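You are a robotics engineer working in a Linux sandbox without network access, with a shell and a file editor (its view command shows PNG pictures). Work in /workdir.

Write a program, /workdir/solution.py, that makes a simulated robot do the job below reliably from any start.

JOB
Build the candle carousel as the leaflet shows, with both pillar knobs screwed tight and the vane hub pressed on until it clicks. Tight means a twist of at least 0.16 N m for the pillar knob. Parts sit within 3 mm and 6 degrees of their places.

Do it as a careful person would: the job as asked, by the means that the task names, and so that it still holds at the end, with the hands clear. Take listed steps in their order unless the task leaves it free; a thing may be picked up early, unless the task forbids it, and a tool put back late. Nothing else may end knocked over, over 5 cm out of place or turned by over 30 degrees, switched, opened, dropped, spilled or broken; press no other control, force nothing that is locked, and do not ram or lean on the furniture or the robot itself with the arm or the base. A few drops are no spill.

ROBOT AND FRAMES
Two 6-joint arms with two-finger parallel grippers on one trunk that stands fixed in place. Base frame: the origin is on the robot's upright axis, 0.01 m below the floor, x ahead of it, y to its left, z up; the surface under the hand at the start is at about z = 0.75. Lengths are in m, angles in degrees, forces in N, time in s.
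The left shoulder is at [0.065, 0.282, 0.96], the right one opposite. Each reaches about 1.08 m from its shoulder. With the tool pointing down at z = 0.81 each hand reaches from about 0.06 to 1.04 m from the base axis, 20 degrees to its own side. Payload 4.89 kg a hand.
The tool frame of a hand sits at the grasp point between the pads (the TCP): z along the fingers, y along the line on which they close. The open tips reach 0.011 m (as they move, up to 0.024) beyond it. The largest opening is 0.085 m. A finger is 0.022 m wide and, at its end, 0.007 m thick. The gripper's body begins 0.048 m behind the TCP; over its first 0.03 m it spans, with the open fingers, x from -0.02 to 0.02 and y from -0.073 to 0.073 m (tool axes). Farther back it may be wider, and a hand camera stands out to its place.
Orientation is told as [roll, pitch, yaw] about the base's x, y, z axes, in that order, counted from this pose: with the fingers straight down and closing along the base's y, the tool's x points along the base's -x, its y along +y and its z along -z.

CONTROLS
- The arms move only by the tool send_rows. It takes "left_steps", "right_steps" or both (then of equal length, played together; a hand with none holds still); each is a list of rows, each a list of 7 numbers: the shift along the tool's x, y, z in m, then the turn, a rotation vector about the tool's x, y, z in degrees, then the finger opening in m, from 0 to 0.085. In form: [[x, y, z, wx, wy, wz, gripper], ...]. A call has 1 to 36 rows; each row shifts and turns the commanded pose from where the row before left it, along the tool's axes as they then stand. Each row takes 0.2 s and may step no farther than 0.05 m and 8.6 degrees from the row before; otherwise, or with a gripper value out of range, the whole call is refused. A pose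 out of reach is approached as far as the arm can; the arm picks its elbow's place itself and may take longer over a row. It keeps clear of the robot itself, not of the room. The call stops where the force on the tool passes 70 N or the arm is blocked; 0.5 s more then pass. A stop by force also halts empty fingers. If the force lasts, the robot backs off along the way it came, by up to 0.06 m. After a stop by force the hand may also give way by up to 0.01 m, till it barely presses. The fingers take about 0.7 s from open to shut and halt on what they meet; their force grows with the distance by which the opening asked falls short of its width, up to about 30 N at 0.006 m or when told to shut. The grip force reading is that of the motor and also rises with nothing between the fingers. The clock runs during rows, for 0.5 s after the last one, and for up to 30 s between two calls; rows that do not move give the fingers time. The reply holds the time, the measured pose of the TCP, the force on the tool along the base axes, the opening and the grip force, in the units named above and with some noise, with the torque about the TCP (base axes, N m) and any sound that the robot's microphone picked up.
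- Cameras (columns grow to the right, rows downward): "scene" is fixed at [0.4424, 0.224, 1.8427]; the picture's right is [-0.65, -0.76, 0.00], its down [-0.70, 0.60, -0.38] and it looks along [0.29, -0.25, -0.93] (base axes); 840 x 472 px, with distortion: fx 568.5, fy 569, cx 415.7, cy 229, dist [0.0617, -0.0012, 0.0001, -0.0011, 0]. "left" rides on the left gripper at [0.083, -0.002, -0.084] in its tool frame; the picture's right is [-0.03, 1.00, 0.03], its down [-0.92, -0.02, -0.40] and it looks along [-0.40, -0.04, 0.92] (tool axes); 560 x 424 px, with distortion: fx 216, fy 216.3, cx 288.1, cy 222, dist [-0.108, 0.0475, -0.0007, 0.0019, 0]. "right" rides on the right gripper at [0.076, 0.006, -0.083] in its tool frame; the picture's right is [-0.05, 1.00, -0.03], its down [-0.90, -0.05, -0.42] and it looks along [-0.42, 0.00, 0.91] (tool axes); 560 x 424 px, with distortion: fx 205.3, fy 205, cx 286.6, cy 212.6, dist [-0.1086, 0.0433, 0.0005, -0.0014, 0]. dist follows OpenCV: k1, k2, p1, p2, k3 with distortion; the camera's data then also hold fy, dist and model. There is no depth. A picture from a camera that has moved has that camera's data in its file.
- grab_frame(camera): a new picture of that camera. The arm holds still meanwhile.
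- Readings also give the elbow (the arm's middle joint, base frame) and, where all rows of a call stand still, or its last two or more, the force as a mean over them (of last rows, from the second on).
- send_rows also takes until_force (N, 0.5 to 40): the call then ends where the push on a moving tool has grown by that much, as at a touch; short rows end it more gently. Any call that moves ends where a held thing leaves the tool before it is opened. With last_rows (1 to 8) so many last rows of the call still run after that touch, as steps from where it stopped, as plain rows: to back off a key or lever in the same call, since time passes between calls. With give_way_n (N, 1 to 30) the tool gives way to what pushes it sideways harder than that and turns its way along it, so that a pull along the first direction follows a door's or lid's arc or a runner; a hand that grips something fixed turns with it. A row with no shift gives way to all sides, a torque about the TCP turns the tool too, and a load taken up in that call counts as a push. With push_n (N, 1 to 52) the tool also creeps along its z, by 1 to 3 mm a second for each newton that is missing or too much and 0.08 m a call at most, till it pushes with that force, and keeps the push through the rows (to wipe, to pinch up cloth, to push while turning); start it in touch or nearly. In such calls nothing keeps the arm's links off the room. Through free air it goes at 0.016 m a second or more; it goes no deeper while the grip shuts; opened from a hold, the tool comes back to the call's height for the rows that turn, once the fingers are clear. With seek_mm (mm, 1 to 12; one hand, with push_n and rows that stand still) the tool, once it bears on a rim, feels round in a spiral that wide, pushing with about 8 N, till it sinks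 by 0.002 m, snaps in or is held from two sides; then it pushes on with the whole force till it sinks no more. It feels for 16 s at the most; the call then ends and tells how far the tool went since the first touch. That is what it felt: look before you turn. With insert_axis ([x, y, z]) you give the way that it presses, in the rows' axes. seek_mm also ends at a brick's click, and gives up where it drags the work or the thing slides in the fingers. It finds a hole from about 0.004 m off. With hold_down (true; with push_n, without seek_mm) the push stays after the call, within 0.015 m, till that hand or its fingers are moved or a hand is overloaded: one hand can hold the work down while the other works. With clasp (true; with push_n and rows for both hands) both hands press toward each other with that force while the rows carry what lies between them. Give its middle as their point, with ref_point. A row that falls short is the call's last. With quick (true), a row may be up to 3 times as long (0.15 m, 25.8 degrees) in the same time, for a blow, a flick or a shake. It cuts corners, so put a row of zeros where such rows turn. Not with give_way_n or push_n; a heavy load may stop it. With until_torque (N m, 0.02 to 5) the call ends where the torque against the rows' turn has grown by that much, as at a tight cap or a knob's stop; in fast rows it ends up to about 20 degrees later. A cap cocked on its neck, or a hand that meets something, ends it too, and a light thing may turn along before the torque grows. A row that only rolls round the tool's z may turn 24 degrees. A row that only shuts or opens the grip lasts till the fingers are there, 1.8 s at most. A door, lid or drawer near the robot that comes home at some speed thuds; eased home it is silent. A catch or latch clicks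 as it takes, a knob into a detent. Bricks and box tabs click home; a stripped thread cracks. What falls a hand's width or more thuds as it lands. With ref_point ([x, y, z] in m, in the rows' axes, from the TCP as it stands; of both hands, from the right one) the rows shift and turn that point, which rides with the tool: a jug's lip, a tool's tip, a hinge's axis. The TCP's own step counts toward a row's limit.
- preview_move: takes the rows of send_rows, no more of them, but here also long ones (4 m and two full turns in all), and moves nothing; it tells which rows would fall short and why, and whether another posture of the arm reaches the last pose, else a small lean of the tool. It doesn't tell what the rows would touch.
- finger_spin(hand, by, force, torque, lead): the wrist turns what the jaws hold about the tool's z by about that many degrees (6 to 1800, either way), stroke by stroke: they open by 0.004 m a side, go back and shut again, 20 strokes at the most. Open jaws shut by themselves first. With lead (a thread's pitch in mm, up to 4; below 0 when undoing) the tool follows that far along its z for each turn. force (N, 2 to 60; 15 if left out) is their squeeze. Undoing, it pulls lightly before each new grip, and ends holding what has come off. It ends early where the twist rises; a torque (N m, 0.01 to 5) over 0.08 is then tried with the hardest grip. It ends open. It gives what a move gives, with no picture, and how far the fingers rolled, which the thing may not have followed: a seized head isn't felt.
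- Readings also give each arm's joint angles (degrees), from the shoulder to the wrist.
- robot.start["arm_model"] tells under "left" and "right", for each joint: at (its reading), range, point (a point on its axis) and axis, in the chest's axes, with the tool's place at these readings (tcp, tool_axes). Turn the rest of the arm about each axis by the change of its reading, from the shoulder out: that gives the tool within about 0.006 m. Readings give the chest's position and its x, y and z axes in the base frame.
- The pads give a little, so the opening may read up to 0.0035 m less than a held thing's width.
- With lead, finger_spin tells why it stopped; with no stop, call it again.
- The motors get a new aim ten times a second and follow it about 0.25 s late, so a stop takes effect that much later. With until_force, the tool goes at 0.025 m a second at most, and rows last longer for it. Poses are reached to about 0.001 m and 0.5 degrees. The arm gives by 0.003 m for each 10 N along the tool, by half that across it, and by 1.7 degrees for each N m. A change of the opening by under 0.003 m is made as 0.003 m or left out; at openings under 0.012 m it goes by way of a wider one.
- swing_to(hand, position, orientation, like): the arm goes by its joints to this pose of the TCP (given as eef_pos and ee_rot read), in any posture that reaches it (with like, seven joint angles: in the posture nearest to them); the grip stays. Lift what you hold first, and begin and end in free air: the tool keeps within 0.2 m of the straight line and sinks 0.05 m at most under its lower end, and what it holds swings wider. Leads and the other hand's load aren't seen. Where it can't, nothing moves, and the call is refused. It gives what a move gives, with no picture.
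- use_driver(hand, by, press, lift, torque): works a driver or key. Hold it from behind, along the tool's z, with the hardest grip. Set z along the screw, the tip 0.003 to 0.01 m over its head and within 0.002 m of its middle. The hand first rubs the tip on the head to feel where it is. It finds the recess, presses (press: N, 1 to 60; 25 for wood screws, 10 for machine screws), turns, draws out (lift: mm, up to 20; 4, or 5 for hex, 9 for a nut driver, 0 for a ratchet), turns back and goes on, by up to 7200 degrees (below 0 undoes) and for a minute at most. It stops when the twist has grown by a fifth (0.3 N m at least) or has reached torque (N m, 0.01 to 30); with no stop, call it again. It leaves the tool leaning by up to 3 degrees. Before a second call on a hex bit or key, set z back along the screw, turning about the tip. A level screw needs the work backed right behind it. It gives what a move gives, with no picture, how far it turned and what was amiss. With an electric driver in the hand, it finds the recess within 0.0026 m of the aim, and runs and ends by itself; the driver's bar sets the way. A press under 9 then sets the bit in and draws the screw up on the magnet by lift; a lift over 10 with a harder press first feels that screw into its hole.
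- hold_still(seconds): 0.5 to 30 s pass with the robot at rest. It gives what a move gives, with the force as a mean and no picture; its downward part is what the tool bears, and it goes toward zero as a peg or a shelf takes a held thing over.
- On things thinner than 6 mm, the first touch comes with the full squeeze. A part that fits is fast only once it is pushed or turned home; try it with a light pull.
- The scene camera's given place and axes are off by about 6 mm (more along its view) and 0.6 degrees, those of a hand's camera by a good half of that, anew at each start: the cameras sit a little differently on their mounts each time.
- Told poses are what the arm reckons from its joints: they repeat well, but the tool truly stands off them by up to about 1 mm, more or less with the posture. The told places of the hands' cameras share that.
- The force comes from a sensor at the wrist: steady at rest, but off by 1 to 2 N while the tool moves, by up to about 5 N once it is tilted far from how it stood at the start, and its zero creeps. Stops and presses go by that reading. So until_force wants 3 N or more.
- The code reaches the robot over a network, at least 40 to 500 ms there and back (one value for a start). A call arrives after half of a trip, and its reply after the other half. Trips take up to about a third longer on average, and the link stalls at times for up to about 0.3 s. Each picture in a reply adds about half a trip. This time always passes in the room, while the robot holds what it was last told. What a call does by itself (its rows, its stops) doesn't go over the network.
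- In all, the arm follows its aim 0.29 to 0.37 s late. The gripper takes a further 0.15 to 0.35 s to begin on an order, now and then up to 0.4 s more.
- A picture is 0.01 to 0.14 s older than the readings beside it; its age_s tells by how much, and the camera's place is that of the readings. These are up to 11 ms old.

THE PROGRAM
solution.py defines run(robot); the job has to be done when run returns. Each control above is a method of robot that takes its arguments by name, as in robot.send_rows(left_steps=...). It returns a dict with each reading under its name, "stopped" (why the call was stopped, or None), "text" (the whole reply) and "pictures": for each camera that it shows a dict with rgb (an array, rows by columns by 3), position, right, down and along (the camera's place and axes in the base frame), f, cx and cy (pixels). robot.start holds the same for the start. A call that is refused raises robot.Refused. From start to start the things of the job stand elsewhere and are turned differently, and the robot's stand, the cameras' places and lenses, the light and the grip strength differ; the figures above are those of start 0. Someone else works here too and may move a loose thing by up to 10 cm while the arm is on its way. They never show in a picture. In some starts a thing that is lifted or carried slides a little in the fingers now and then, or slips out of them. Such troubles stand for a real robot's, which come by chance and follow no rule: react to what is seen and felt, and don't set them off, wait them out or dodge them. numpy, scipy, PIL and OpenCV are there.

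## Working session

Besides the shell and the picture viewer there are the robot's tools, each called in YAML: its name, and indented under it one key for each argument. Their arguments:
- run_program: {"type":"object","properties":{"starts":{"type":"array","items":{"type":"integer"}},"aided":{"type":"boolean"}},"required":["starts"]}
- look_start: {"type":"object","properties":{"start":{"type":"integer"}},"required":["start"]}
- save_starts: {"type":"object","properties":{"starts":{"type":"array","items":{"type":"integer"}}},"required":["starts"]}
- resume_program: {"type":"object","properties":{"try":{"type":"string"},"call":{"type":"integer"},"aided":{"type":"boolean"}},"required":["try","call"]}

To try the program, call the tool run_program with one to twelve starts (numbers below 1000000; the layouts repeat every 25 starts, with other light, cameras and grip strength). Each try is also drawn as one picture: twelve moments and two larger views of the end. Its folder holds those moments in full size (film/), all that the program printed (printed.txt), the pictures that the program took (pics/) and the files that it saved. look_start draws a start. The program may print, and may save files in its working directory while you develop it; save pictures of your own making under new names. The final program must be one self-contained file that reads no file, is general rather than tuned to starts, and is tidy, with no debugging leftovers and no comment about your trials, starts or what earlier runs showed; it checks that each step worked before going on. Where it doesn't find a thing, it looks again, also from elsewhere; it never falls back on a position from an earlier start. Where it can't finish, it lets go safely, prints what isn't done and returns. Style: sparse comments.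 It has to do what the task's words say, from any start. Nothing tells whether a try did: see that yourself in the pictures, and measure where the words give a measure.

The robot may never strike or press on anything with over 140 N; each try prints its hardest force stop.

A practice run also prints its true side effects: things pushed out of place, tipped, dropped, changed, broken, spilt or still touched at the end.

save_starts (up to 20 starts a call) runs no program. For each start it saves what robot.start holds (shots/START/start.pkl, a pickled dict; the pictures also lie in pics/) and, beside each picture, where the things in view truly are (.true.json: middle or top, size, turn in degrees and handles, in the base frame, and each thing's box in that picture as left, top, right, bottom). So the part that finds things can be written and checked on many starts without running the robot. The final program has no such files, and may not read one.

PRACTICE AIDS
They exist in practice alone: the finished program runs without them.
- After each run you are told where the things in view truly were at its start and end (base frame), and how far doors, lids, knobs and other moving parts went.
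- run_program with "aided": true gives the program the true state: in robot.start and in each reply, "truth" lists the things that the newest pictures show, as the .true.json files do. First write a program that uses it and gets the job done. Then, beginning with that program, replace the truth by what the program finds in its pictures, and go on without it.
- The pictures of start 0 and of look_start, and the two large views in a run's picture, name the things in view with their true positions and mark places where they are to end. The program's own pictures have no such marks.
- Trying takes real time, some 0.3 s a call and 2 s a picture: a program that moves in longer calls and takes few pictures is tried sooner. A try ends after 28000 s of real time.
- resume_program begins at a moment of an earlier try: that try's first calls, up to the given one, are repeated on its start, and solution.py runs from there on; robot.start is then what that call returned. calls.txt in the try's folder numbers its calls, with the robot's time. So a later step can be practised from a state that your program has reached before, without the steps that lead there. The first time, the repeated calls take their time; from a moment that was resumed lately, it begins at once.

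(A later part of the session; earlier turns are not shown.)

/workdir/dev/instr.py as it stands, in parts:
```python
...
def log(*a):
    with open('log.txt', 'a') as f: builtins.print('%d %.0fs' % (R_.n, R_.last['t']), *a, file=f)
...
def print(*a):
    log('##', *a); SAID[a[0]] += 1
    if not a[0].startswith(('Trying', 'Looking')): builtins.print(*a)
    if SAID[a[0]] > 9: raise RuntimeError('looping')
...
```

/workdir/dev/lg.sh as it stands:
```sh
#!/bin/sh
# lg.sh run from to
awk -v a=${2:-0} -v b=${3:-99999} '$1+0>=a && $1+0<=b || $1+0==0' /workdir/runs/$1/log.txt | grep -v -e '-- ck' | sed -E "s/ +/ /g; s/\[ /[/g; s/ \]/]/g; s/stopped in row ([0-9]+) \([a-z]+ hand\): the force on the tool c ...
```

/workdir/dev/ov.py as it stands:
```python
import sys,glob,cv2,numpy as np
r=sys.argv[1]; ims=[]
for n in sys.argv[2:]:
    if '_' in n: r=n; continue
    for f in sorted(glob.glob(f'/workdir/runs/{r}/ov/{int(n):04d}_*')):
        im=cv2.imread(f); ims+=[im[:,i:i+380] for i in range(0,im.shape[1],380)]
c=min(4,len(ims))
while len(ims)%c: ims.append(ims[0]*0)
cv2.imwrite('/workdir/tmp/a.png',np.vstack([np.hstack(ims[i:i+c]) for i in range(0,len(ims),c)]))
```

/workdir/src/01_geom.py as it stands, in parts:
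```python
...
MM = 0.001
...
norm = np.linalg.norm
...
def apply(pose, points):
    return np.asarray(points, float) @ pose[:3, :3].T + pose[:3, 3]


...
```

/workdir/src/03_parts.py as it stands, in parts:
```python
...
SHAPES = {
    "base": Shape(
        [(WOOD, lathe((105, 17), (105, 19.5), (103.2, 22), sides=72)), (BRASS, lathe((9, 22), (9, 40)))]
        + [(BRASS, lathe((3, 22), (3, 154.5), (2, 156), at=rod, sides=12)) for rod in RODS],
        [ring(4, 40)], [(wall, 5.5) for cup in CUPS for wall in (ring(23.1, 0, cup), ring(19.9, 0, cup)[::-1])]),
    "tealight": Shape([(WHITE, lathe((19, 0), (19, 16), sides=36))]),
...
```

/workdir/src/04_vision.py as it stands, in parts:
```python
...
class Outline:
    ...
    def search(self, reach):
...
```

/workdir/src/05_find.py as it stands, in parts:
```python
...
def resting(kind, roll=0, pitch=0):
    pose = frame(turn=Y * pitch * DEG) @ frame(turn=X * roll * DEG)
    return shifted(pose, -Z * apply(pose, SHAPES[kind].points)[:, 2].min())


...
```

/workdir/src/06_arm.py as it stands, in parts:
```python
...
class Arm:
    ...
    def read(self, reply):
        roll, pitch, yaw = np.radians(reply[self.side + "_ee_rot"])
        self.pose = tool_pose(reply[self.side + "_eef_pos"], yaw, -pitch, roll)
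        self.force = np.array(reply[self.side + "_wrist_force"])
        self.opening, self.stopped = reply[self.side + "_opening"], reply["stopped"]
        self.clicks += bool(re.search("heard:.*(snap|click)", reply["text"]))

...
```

View /workdir/tmp/a.png

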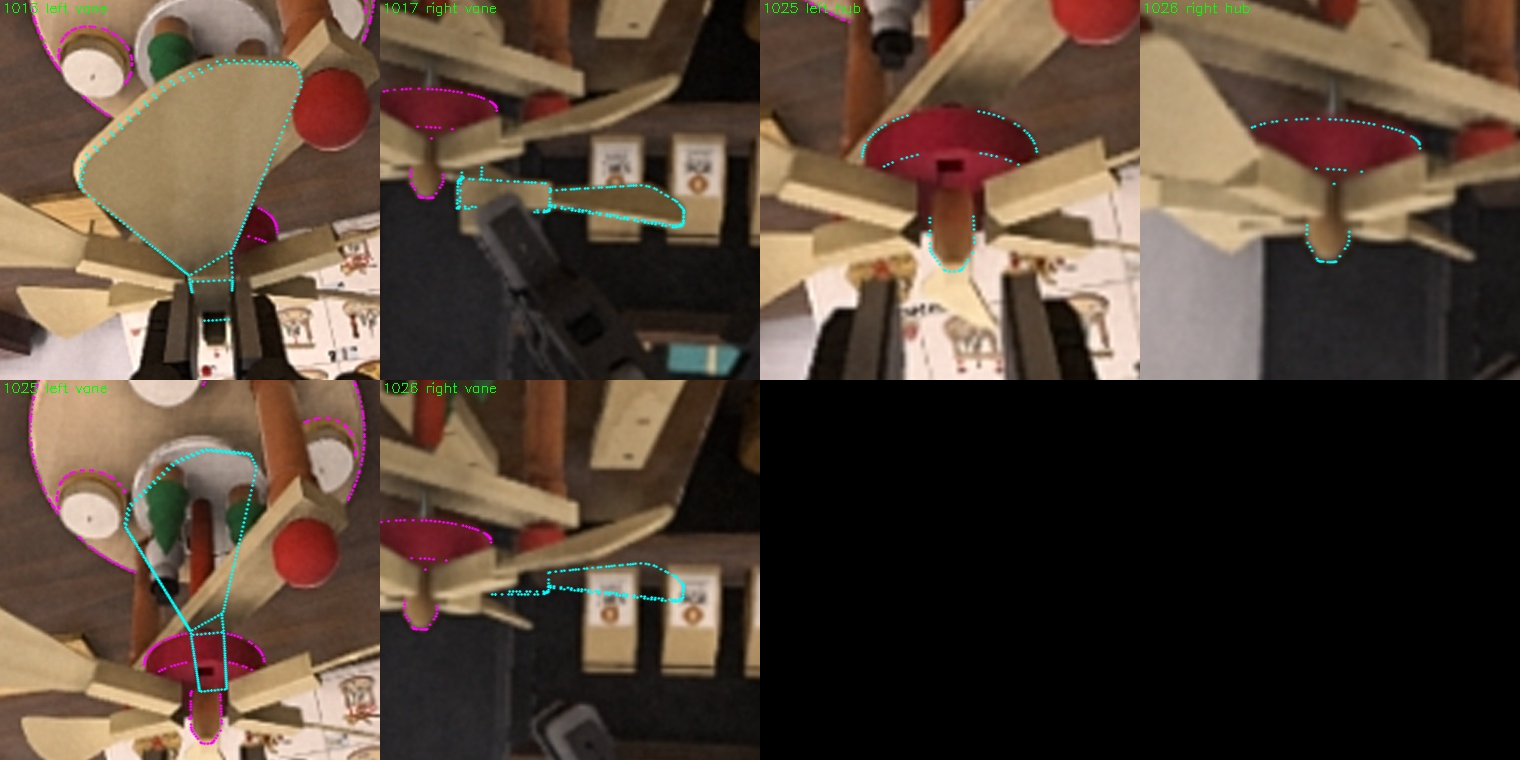

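```bash
cd /workdir && sh dev/lg.sh 045_start122 860 960 | cut -c1-170 | grep -v trim; grep -h "found vane" runs/*/log.txt | sed -E 's/ +/ /g' | cut -c1-120 | sort -u -k3 | head -40; cat > dev/trest.py <<'EOF'
exec(open('/workdir/dev/lib.py').read())
def com(kind):
    V=0;C=0
    for c,p in SHAPES[kind].painted:
        h=ConvexHull(p); o=p.mean(0)
        for s in h.simplices:
            v=abs(np.linalg.det(p[s]-o))/6; V+=v; C=C+v*(p[s].sum(0)+o)/4
    return C/V
k='vane'; c=com(k); P=np.vstack([p for _,p in SHAPES[k].painted]); print(c/MM)
for roll in range(-180,180,6):
    hs=[(apply(resting(k,roll,p),c)[2]/MM,p) for p in np.arange(-20,20,.5)]; print(roll,'%.2f %.1f'%min(hs),end=' | ')
EOF
python3 dev/trest.py
```

```text
862 confirm vane True .77 moved [.1 -.2 0] err[-.4 0 1.3] tilt 35.8/35
868 opening 12.8 force 42.5
869 SET vane [672.5 -55.6 748.6]
873 send l {uf3.5} F [-.5 -.6 1.1] g12.4 z773.4 STOP10
873 release at [673.1 -56.1 13.9] F [-.5 -.6 1.1] g12.4 43.1
876 confirm vane False .25 moved [0 0 0] err[-.4 -1 -2.9] tilt 36.4/62
876 ## Looking for the vane.
889 found vane [673.2 -53.6 744.4] [-60.6 -.9 -3.7] err[.5 -1.1 -.5] tilt 60.6/62
889 PICK vane right [673.2 -53.6 744.4] tool [-.6 -.9 -3.7] cost 2.8 
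893 confirm vane True .76 moved [1 .6 0] err[1.5 -.6 -.5] tilt 60.6/62
896 confirm vane True .72 moved [0 0 0] err[1.4 -.4 -.5] tilt 60.6/62
902 opening 12.0 force 43.1
903 SET vane [702.5 -435.6 748.6]
907 send r {uf3.5} F [-.2 -1 .5] g12.0 z774.8 STOP8
907 release at [702.9 -436 17.5] F [-.2 -1 .5] g12.0 43.1
910 confirm vane False .11 moved [0 0 0] err[1.6 -3 -4.9] tilt 36.4/77
910 ## Looking for the vane.
922 found vane [700.9 -430.1 742.7] [-74.2 -5.6 -5.4] err[-.1 -.7 -1.1] tilt 74.3/77
922 PICK vane right [700.9 -430.1 742.7] tool [-6.7 -5.6 -5.4] cost 3.4 
925 confirm vane True .75 moved [1.1 .6 0] err[1.1 -.2 -1.1] tilt 74.3/77
928 confirm vane True .74 moved [0 .1 0] err[1.1 .1 -1.1] tilt 74.3/77
933 opening 12.0 force 42.8
934 SET vane [682.5 -395.6 748.6]
938 send r {uf3.5} F [.4 -.9 -.1] g12.0 z769.6 STOP10
938 release at [682.8 -395.6 13.4] F [.4 -.9 -.1] g12.0 42.8
941 confirm vane False .13 moved [0 0 0] err[2.6 -4 -4.9] tilt 36.4/77
941 ## Looking for the vane.
953 found vane [680.3 -390.6 743.1] [-74 -5.4 -3.9] err[.3 -1 -.7] tilt 74.1/77
953 PICK vane right [680.3 -390.6 743.1] tool [-6.5 -5.4 -3.9] cost 3.3 
956 confirm vane True .76 moved [.8 .6 0] err[1.2 -.5 -.7] tilt 74.1/77
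959 confirm vane True .77 moved [0 -.2 0] err[1.1 -.4 -.7] tilt 74.1/77
714 1356s found vane [ 621.3 -291.2 744.5] [-74.1 -4.8 -3.4] err[ 0.4 -0.9 0.2] tilt 74.2/77
787 1571s found vane [ 641.1 -315.2 752.4] [-75.7 -5.9 -3. ] err[ 0.2 -0.7 -0.2] tilt 75.8/77
809 1687s found vane [ 662.7 -395.8 740.8] [-76. -5. 146.8] err[-0.4 -0.1 0.6] tilt 76.0/77
856 1747s found vane [ 679.2 -219.1 752.4] [ -62.5 -0.7 -155.5] err[0.2 0.3 1.4] tilt 62.5/62
953 1892s found vane [ 680.3 -390.6 743.1] [-74. -5.4 -3.9] err[ 0.3 -1. -0.7] tilt 74.1/77
743 1547s found vane [ 689.1 -290.3 742.8] [-62.7 -0.6 175.2] err[-0.2 -0.1 1.7] tilt 62.7/62
888 1818s found vane [ 690.7 -348.8 750.8] [-77.7 -5.3 145.8] err[ 0. -0.4 0.6] tilt 77.7/77
851 1659s found vane [ 695.3 -142.7 744. ] [-72.8 -5.2 175.1] err[ 0.2 -0.6 0.1] tilt 72.9/77
922 1815s found vane [ 700.9 -430.1 742.7] [-74.2 -5.6 -5.4] err[-0.1 -0.7 -1.1] tilt 74.3/77
287 643s found vane [ 701.5 -207.4 749.4] [-34.7 8.9 -93.9] err[0.1 1.5 0.7] tilt 35.7/35
350 777s found vane [ 701.6 -207.6 749.1] [-35. 9. -93.8] err[0.3 1.3 0.4] tilt 36.0/35
258 585s found vane [ 702.1 -208. 749.2] [-35.4 8.7 -94. ] err[-0.4 0.9 0.7] tilt 36.4/35
167 391s found vane [ 702.1 -208.3 749. ] [-35.4 8.8 -94. ] err[-0.4 0.6 0.4] tilt 36.4/35
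106 254s found vane [ 702.4 -208.3 749.2] [-35.6 8.7 -94.2] err[-0.2 0.6 0.7] tilt 36.5/35
971 2010s found vane [ 728.9 -413.1 750.5] [-77.1 -5.2 144.8] err[-0.4 -0. 0.4] tilt 77.2/77
776 1617s found vane [ 730.2 -324.6 740.6] [-77. -5.2 172. ] err[-0.8 -0.1 0.5] tilt 77.1/77
884 1742s found vane [ 736.4 -166.2 744.3] [-75.4 -4.4 175.8] err[ 0.2 -0.8 -0.4] tilt 75.4/77
915 1882s found vane [ 738.4 -348.5 750.7] [-77.2 -4.2 175.9] err[ 0.2 -0.3 -0.2] tilt 77.3/77
851 1653s found vane [ 742.3 -419.2 747.6] [-76.4 -5.3 146.4] err[-0.7 -0.3 0.6] tilt 76.5/77
879 1679s found vane [ 759.1 -115.6 755.1] [-74.3 -3.5 144.4] err[-0. -0.1 -0.3] tilt 74.3/77
891 1731s found vane [ 760.7 -458.8 752.9] [-35.8 8.4 113.5] err[-0.3 -0.3 1.6] tilt 36.6/35
943 1945s found vane [ 768.6 -320.6 750.8] [-77.9 -5.3 144.2] err[-0.4 -0.1 0.7] tilt 77.9/77
1001 2077s found vane [ 778.1 -417.4 750.4] [-76.2 -4.6 176.4] err[-0. 0.5 -0.1] tilt 76.3/77
68 123s found vane [1046.3 242. 749.6] [-35.4 8.9 31.9] err[-0.5 -0.2 0.9] tilt 36.3/35
174 280s found vane [1047.1 241.4 749.3] [-35.7 8.7 31.9] err[0.2 0.3 0.8] tilt 36.6/35
731 1385s found vane [1050.1 237.8 750. ] [-35.5 8.7 35. ] err[-0.2 -0.3 1.5] tilt 36.4/35
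836 1547s found vane [1051.5 235.3 750.6] [-35.7 8.8 36.5] err[-0.5 0.1 1.9] tilt 36.6/35
856 1579s found vane [1052.7 233.9 750.5] [-35.9 8.8 37.5] err[-0.8 -0.6 1.8] tilt 36.8/35
911 1667s found vane [1054.9 231.6 750.8] [-37.1 8.9 39.2] err[-0.5 0.2 2. ] tilt 38.0/35
890 1838s found vane [1057.7 83.4 745.1] [-37. 9. 159.3] err[0. 1. 0.3] tilt 38.0/35
656 1344s found vane [619.1 44.8 749.6] [-35.6 8.8 80.6] err[ 0.9 -0.4 -0.1] tilt 36.6/35
753 1496s found vane [621.3 -7.1 752.1] [-75.8 -5.4 -2.4] err[ 0.4 -2.1 -0.8] tilt 75.8/77
1039 2131s found vane [634.3 178.1 745.1] [159.4 -13.1 -47.7] err[0.3 0.6 0.1] tilt 155.7/156
917 1908s found vane [645.7 442.3 741.8] [-34.4 8.4 76.7] err[-0.3 0.5 0.3] tilt 35.3/35
822 1586s found vane [646.4 -96. 748.7] [-61.4 -0.8 -59.5] err[-0.9 -0.5 -0.2] tilt 61.4/62
720 1118s found vane [648.5 171.1 765. ] [-2.2 2.9 15.9] err[ 0.1 -0.1 0.8] tilt 3.7/3
73 154s found vane [651.3 438.4 741.9] [-35.2 8.3 97.3] err[-0.3 -0.1 0.6] tilt 36.0/35
158 287s found vane [652.1 437.6 741.6] [-35.4 8.5 97. ] err[-0.3 0.1 0.3] tilt 36.3/35
129 244s found vane [652.1 437.7 741.2] [-35.2 8.4 97.1] err[-0.3 0.3 -0. ] tilt 36.1/35
213 371s found vane [652.3 437.8 741.3] [-35.4 8.5 96.9] err[-0.1 0.4 -0.1] tilt 36.3/35
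[23.792  -0.      4.9441]
-180 8.61 -3.5 | -174 9.44 -4.0 | -168 10.36 -5.0 | -162 11.01 -5.5 | -156 11.63 -6.0 | -150 12.16 -6.5 | -144 12.47 -7.0 | -138 12.65 -7.5 | -132 12.81 -8.0 | -126 12.67 -8.0 | -120 12.62 -8.5 | -114 12.26 -8.5 | -108 11.82 -8.5 | -102 11.29 -8.5 | -96 10.48 -8.0 | -90 9.88 -8.0 | -84 9.79 -7.0 | -78 9.47 -5.5 | -72 9.97 -4.0 | -66 10.29 -2.0 | -60 10.50 0.0 | -54 10.80 2.5 | -48 11.13 4.5 | -42 11.33 6.5 | -36 11.35 8.5 | -30 11.72 9.5 | -24 12.34 9.0 | -18 13.10 8.0 | -12 13.68 7.0 | -6 14.28 5.5 | 0 14.73 4.0 | 6 15.28 3.0 | 12 15.68 2.0 | 18 16.00 1.0 | 24 16.16 -0.5 | 30 16.09 -1.5 | 36 15.84 -2.5 | 42 15.47 -3.5 | 48 14.98 -4.5 | 54 14.27 -5.5 | 60 13.52 -6.5 | 66 12.73 -7.0 | 72 11.78 -8.0 | 78 10.90 -8.5 | 84 10.28 -8.0 | 90 9.88 -8.0 | 96 9.99 -7.0 | 102 9.88 -5.5 | 108 9.92 -4.5 | 114 9.65 -3.0 | 120 9.52 -2.0 | 126 9.05 -0.5 | 132 8.97 0.0 | 138 9.04 0.0 | 144 9.01 0.0 | 150 8.89 0.0 | 156 8.66 0.0 | 162 8.34 0.0 | 168 8.05 0.0 | 174 8.42 -2.0 | 
```

```bash
cd /workdir && sh dev/lg.sh 045_start122 953 1020 | cut -c1-200 | grep -v -e trim; sh dev/lg.sh 045_start122 850 861 | grep PICK; for r in runs/045_* runs/044* runs/039*; do sh dev/lg.sh ${r#runs/} | awk '/PICK vane/{match($0,/tool \[[^]]*\]/); p=substr($0,RSTART,RLENGTH); f=$NF} /opening/{o=$3} /SET vane/{s=1} s&&/release/{z=$6} s&&/confirm/{print p,f,o,z,$4,$NF; s=0}'; done
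```

```text
953 found vane [680.3 -390.6 743.1] [-74 -5.4 -3.9] err[.3 -1 -.7] tilt 74.1/77
953 PICK vane right [680.3 -390.6 743.1] tool [-6.5 -5.4 -3.9] cost 3.3 
956 confirm vane True .76 moved [.8 .6 0] err[1.2 -.5 -.7] tilt 74.1/77
959 confirm vane True .77 moved [0 -.2 0] err[1.1 -.4 -.7] tilt 74.1/77
962 opening 12.0 force 42.7
963 SET vane [662.5 -355.6 748.6]
967 send r {uf3.5} F [.1 -1.1 -.2] g12.0 z770.9 STOP10
967 release at [663.1 -355.7 14.2] F [.1 -1.1 -.2] g12.0 43.0
970 confirm vane True .73 moved [1.4 -1.6 0] err[1 -.3 .1] tilt 36.4/35
970 TURN hub -140
974 m1 base .68 d[.4 .3 0] r[0 0 .6] err[.3 -.1 .7] | hub .82 d[.2 -.2 .2] r[.1 .4 -.5] -
976 opening 14.0 force 42.8
980 m1 base .77 d[-.4 -.6 0] r[0 0 7.2] err[-.1 -.8 .7] | hub .84 d[-.2 -1.3 .3] r[.7 .3 -7.6] -
980 PICK vane right [663.9 -357.2 748.6] tool [-35.1 -1.3 4.7] cost 2.7 final
985 confirm vane True .83 moved [.2 -.4 0] err[1.3 -.5 .1] tilt 36.4/35
988 confirm vane True .83 moved [.1 .2 0] err[1.4 -.3 .1] tilt 36.4/35
994 opening 12.0 force 42.7
995 MOUNT vane tool [.3 -12.6 20.3]
1001 m2 base .73 d[-.3 .6 0] r[0 0 -4.8] err[-.4 -.2 .7] | hub .79 d[.3 -.4 0] r[0 0 5] - | vane .67 d[.1 1.2 -1.3] r[-.7 .7 1.3] err[0 -.3 .5] tilt 1.1/1
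1005 m2 base .70 d[.1 .4 0] r[0 0 -2.7] err[-.3 .2 .7] | hub .79 d[.2 -.1 .1] r[.1 0 2.7] - | vane .66 d[0 -.2 .2] r[.9 -.2 .6] err[.7 -.7 .6] tilt .8/1
1009 release at [883.5 -164.2 181.8] F [-.1 .3 3] g12.0 42.9
1013 m2 base .71 d[-.2 -.2 0] r[0 0 -.5] err[-.5 0 .7] | hub .76 d[0 .2 -.1] r[-.1 0 .3] - | vane .72 d[-.2 .4 -.1] r[1.3 -.7 -.8] err[0 -.8 1.1] tilt 2.0/2
1018 m2 base .73 d[0 -.6 0] r[0 0 -4.1] err[-.5 -.6 .7] | hub .69 d[-.2 .2 0] r[.1 0 4] -
1018 m2 base .73 d[0 0 0] err[-.5 -.7 .7] | hub .70 d[0 .1 -.1] r[-.1 0 .2] - | vane .82 d[.1 .1 -.3] r[.7 -.4 -.1] err[.1 0 1.6] tilt 3.2/4
1018 m2 base .73 d[0 0 0] err[-.5 -.7 .7] | hub .70 d[0 0 0] r[-.1 0 .1] - | vane .78 d[-.5 .2 -.1] r[1.4 2.6 .3] err[-.4 .1 .8] tilt 4.6/3
1018 m2 base .73 d[0 0 0] err[-.5 -.7 .7] | hub .70 d[0 0 0] r[0 -.1 .1] - | vane .78 d[-.1 .4 -.2] r[2.4 1.5 .8] err[-.5 -.1 1.3] tilt 3.1/2
1018 m2 base .73 d[0 0 0] err[-.5 -.7 .7] | hub .72 d[-.1 .1 0] r[.1 .2 .1] - | vane .77 d[-.1 -.1 0] r[.8 1 -.6] err[-.8 -.1 1.3] tilt 3.3/3
1018 m2 base .73 d[.1 -.1 0] err[-.5 -.7 .7] | hub .71 d[0 0 0] r[.3 0 0] - | vane .79 d[-.1 .1 -.2] r[-1.5 .3 -.2] err[.3 .7 1.6] tilt 3.0/4
1018 m2 base .73 d[0 0 0] err[-.5 -.8 .7] | hub .70 d[.1 0 0] r[-.2 -.1 0] - | vane .61 d[-.5 -.3 -.3] r[-3.1 .9 0] err[-.4 -.3 -1.3] tilt 5.1/2
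1018 ## The carousel is built.
856 PICK vane left [1037.6 231.5 749.7] tool [24.8 -2.5 -108.3] cost 3.3 
tool [-18.1 -2.4 20] 3.5 12.5 11.7] True 36.4/35
tool [1.1 -22.1 -20.2] final 12.0 11.7] True 36.4/35
tool [5 -8.2 -44.5] 2.7 12.0 11.3] True 36.4/35
tool [24.8 -2.5 -108.3] 3.3 12.8 13.9] False 36.4/62
tool [-.6 -.9 -3.7] 2.8 12.0 17.5] False 36.4/77
tool [-6.7 -5.6 -5.4] 3.4 12.0 13.4] False 36.4/77
tool [-6.5 -5.4 -3.9] 3.3 12.0 14.2] True 36.4/35
tool [-4.2 -3.7 70.4] 2.8 12.3 11.3] False 0]
tool [-4.9 -3.2 -94.9] 2.7 11.9 11.7] True 36.4/35
tool [-6.6 -4.8 -3.4] 3.3 11.9 13.5] True 36.4/35
tool [-23.6 2.5 -12.3] 3.7 11.9 11.8] False 36.4/77
tool [5.3 5.2 -4.9] 3.3 11.9 12.6] False 36.4/77
tool [7.9 4.4 -4.2] 3.3 11.9 13.4] True 36.4/35
tool [-40.3 .6 66] 6.7 12.6 12.2] True 36.4/35
tool [-6.3 8.3 -91.5] 2.7 11.8 11.3] True 36.4/35
tool [-16.3 -8.7 81.9] 3.4 12.6 11.4] False 36.4/62
tool [2.5 .7 24.5] 2.7 11.8 14] False 36.4/77
tool [10.2 5.3 -34.2] 3.2 11.8 14.7] False 36.4/77
tool [9.7 4.2 -4.1] 3.3 11.8 12.7] False 36.4/77
tool [3 17.3 -35.2] 3.3 11.8 13.6] False 36.4/77
tool [9.6 5.2 -35.2] 3.2 11.8 14.2] False 36.4/77
tool [8.7 4.6 -3.6] 3.2 11.8 14.3] True 36.4/35
tool [-37 18.4 -24.6] final 12.0 11.3] True 36.4/35
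tool [11 -8.2 -91.1] 2.7 12.0 14.9] True 36.4/35
tool [-24 -9 40.1] 4.5 11.9 14.1] False 36.4/62
tool [2.7 .6 -4.8] 2.6 11.9 14.6] False 36.4/77
tool [9.5 5.2 -8] 3.3 11.9 14.6] False 36.4/77
tool [8.5 5 -33.2] 3.2 12.2 13.8] True 36.4/35
tool [-46.9 35.5 134.2] final 13.9 13.8] True 38.0/35
tool [21.6 6 -101.2] 6.5 12.5 6.3] True 75.1/62
tool [1.4 .8 120.5] 2.9 12.0 14] False 36.4/77
tool [8.9 5.3 -33.6] 3.3 12.0 14.3] True 36.4/35
tool [5.1 3.6 -73.8] 2.6 12.1 11.1] True 36.4/35
tool [-4.1 8.6 80.9] 2.6 12.3 11.3] True 36.4/35
tool [9.6 -3.1 -82.9] 2.8 16.8 11.5] True 36.4/35
tool [-1 -8.8 20.8] 2.5 12.0 11.6] True 36.4/35
tool [5.3 -8.2 -92.6] 2.7 11.9 11] True 36.4/35
tool [-4.3 8.5 75.6] 2.6 11.9 12.8] True 36.4/35
tool [40.6 -.1 -95.3] 6.8 12.3 13.3] True 36.4/35
tool [35.1 1.3 -174.5] final 12.1 10.8] True 36.4/35
tool [35.1 1.3 -53] final 12.3 11.3] True 36.4/35
tool [-34.8 -1.2 -27.2] final 12.0 11.3] True 36.4/35
```

```bash
cd /workdir && cat > dev/tslide.py <<'EOF'
import glob,re,collections,numpy as np
S=collections.defaultdict(list)
for f in sorted(glob.glob('/workdir/runs/0[34]*/log.txt')):
    k=None
    for l in open(f):
        if ' opening ' in l: o=l.split()[3]
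        if 'MOUNT' in l: k=l.split()[3]
        elif k and re.search(r' m[12] ',l):
            p=l.split('|')[-1]; m=re.match(r' (\w+) ([\d.]+) d\[(.*?)\] r\[(.*?)\]',p)
            if m and m[1]==k:
                d=np.array(m[3].split(),float); r=np.array(m[4].split(),float); S[k].append(float(m[2]))
                if np.linalg.norm(d)>4.5 or float(m[2])<.45 or np.linalg.norm(r)>6: print(f[14:-8],l.split()[0],l.split()[2],k,m[2],d,r,o)
            k=None
for k in S: print(k,len(S[k]),np.percentile(S[k],[0,5,25,50]).round(2))
EOF
python3 dev/tslide.py
```

```text
038_start110 239 m2 tealight 0.40 [ 3.   0.1 -4. ] [-0.2  7.   0. ] 38.1
038_start110 249 m2 tealight 0.41 [ 5.2 -0.  -3.6] [-0.1 11.1 -0. ] 38.1
038_start118 665 m2 pillar 0.78 [ 1.6  0.9 -4.3] [-0.2  0.6  0.3] 19.2
039_start100 229 m2 turntable 0.72 [ 0.3 -0.8  6.2] [0.4 0.4 0.5] 14.1
039_start106 274 m2 turntable 0.66 [-0.1 -0.3  6.7] [ 0.1  0.9 -0.7] 14.0
039_start106 674 m2 hub 0.76 [ 0.6 -0.3  5.6] [ 0.7 -0.1 -2.5] 14.0
044_start113 387 m2 pillar 0.68 [-3.1 -1.4  3.8] [ 0.8 -4.  -0.5] 20.8
044_start115 263 m2 tree 0.36 [-1.2 -0.7  0.7] [-0.1 -1.   0.1] 24.4
044_start115 381 m2 pillar 0.53 [15.4  0.6  3.8] [-0.1  1.9  0.1] 19.6
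045_start120 155 m2 tealight 0.64 [1.3 0.9 4.4] [-0.4  2.3  0. ] 37.3
045_start120 406 m2 pillar 0.33 [ 5.  -0.4  1.8] [0.3 4.6 0.1] 19.7
045_start120 561 m2 pillar 0.74 [ 2.8  0.8 -4.5] [-0.1  2.3  0.1] 20.0
045_start122 178 m2 tealight 0.32 [-1.8 -0.2 -6.6] [ 0.2 -0.4 -0. ] 37.6
045_start122 726 m2 vane 0.70 [ 1.6 -0.1  1.6] [-0.2  7.5  0.5] 12.0
045_start124 161 m2 tealight 0.77 [1.5 0.8 5.5] [ 0.3  1.3 -0.1] 37.2
tealight 131 [0.32 0.53 0.66 0.72]
turntable 26 [0.63 0.64 0.68 0.71]
tree 52 [0.36 0.51 0.61 0.66]
snowman 26 [0.56 0.59 0.6  0.66]
pillar 52 [0.33 0.63 0.68 0.71]
crossbar 24 [0.71 0.72 0.75 0.78]
knob 47 [0.51 0.64 0.68 0.73]
hub 21 [0.75 0.76 0.77 0.81]
vane 131 [0.51 0.6  0.67 0.73]
```

```bash
cd /workdir && sh dev/lg.sh 045_start122 140 260 | cut -c1-200 | grep -v -e trim; python3 dev/ov.py 045_start122 160 161 162 163 164 165 178 044_start115 263 381 038_start110 239
```

```text
140 confirm tealight True .72 moved [.2 -.2 0] err[1.1 0 .8] 
143 opening 37.6 force 18.7
144 MOUNT tealight tool [0 .3 -14.6]
146 send r {} F [.3 .3 -.4] g33.6 z955.5 stopped in row 5 (right hand): the held thing left the tool
146 ## Trying again: the tealight slipped out of the fingers.
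146 ## Looking for the tealight.
157 found tealight [720.8 -416.8 737.6] [0 0 0] err[.8 -.8 -9.4] tilt .0/43
157 PICK tealight right [720.8 -416.8 737.6] tool [0 -12 75] cost 2.4 final
160 confirm tealight True .46 moved [-1.1 -1 0] err[-.2 -1.8 -9.4] tilt .0/43
163 confirm tealight True .37 moved [-.1 .4 0] err[-.3 -1.4 -9.4] tilt .0/43
169 opening 37.6 force 18.8
170 MOUNT tealight tool [0 -12.3 -74.6]
178 m2 base .64 d[.2 .7 0] err[0 .3 .7] | tealight .32 d[-1.8 -.2 -6.6] r[.2 -.4 0] err[-.3 .2 -2.8] tilt .5/46
184 m2 base .67 d[-.4 .1 0] err[-.5 .4 .7] | tealight .45 d[1.2 .1 5.6] r[0 .2 0] err[.3 -.2 -8.6] tilt .3/47
186 send r {uf4.5} F [.1 .9 .6] g37.2 z791.2 STOP8
186 release at [943.7 -210.8 23] F [.1 .9 .6] g37.2 18.0
190 m2 base .68 d[.1 -.2 0] err[-.4 .2 .7] | tealight .47 d[-4.2 -.3 1.4] r[-2.4 16.6 .3] err[1.4 -4.9 -4.3] tilt 16.8/21
190 m2 base .74 d[-.6 .2 0] err[-1 .4 .7] 
190 m2 base .70 d[0 0 0] err[-.9 .4 .7] | tealight .43 d[-3.5 -.2 .3] r[-1.8 16.4 .2] err[1 -5.4 -5.3] tilt 16.5/21
196 m4 base .76 d[.3 -.3 0] err[-.6 .1 .7] 
196 m4 base .74 d[0 0 0] err[-.6 .1 .7] | tealight .70 d[-8.2 .6 5.4] r[-.3 18.9 -.2] err[.7 -1.3 -.3] tilt 18.9/21
196 ## Trying again: the tealight does not sit right.
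196 PICK tealight right [942 -202.8 765.1] tool [16.1 -1.9 -16.7] cost 3.2 final
200 confirm tealight True .81 moved [.5 .5 0] err[1.2 -.8 -.3] tilt 18.9/21
203 confirm tealight True .81 moved [0 .4 0] err[1.2 -.4 -.3] tilt 18.9/21
208 opening 37.6 force 18.7
209 send r {uf4} F [-.2 -.3 .3] g37.6 z795.5 STOP1
210 release at [943.5 -201.5 27.7] F [-.1 -.5 2.6] g37.6 17.9
212 ## Trying again: the tealight is stuck.
212 ## Looking for the tealight.
225 found tealight [942.1 -202.5 765.5] [-18 4.8 -150.2] err[.8 -1 .1] tilt 18.6/22
225 PICK tealight right [942.1 -202.5 765.5] tool [18.7 -16.2 25.9] cost 3.7 final
229 confirm tealight True .69 moved [.5 .8 0] err[1.3 -.2 .1] tilt 18.6/22
232 confirm tealight True .66 moved [.2 .2 0] err[1.5 0 .1] tilt 18.6/22
237 opening 34.0 force 1.9
239 ## Trying again: the tealight was not gripped properly.
239 ## Looking for the tealight.
253 found tealight [941.1 -204.5 758.6] [0 0 0] err[1.1 -.5 -.4] 
258 m2 base .80 d[-4.4 4.4 0] r[0 0 1.3] err[0 -.5 .7] | tealight .80 d[.4 .6 0] r[-.2 -1.1 -.4] err[.7 -1 .7] tilt 1.1/0
258 PICK tealight right [646.4 -495.3 737.8] tool [0 0 -14.8] cost 1.6 final
```

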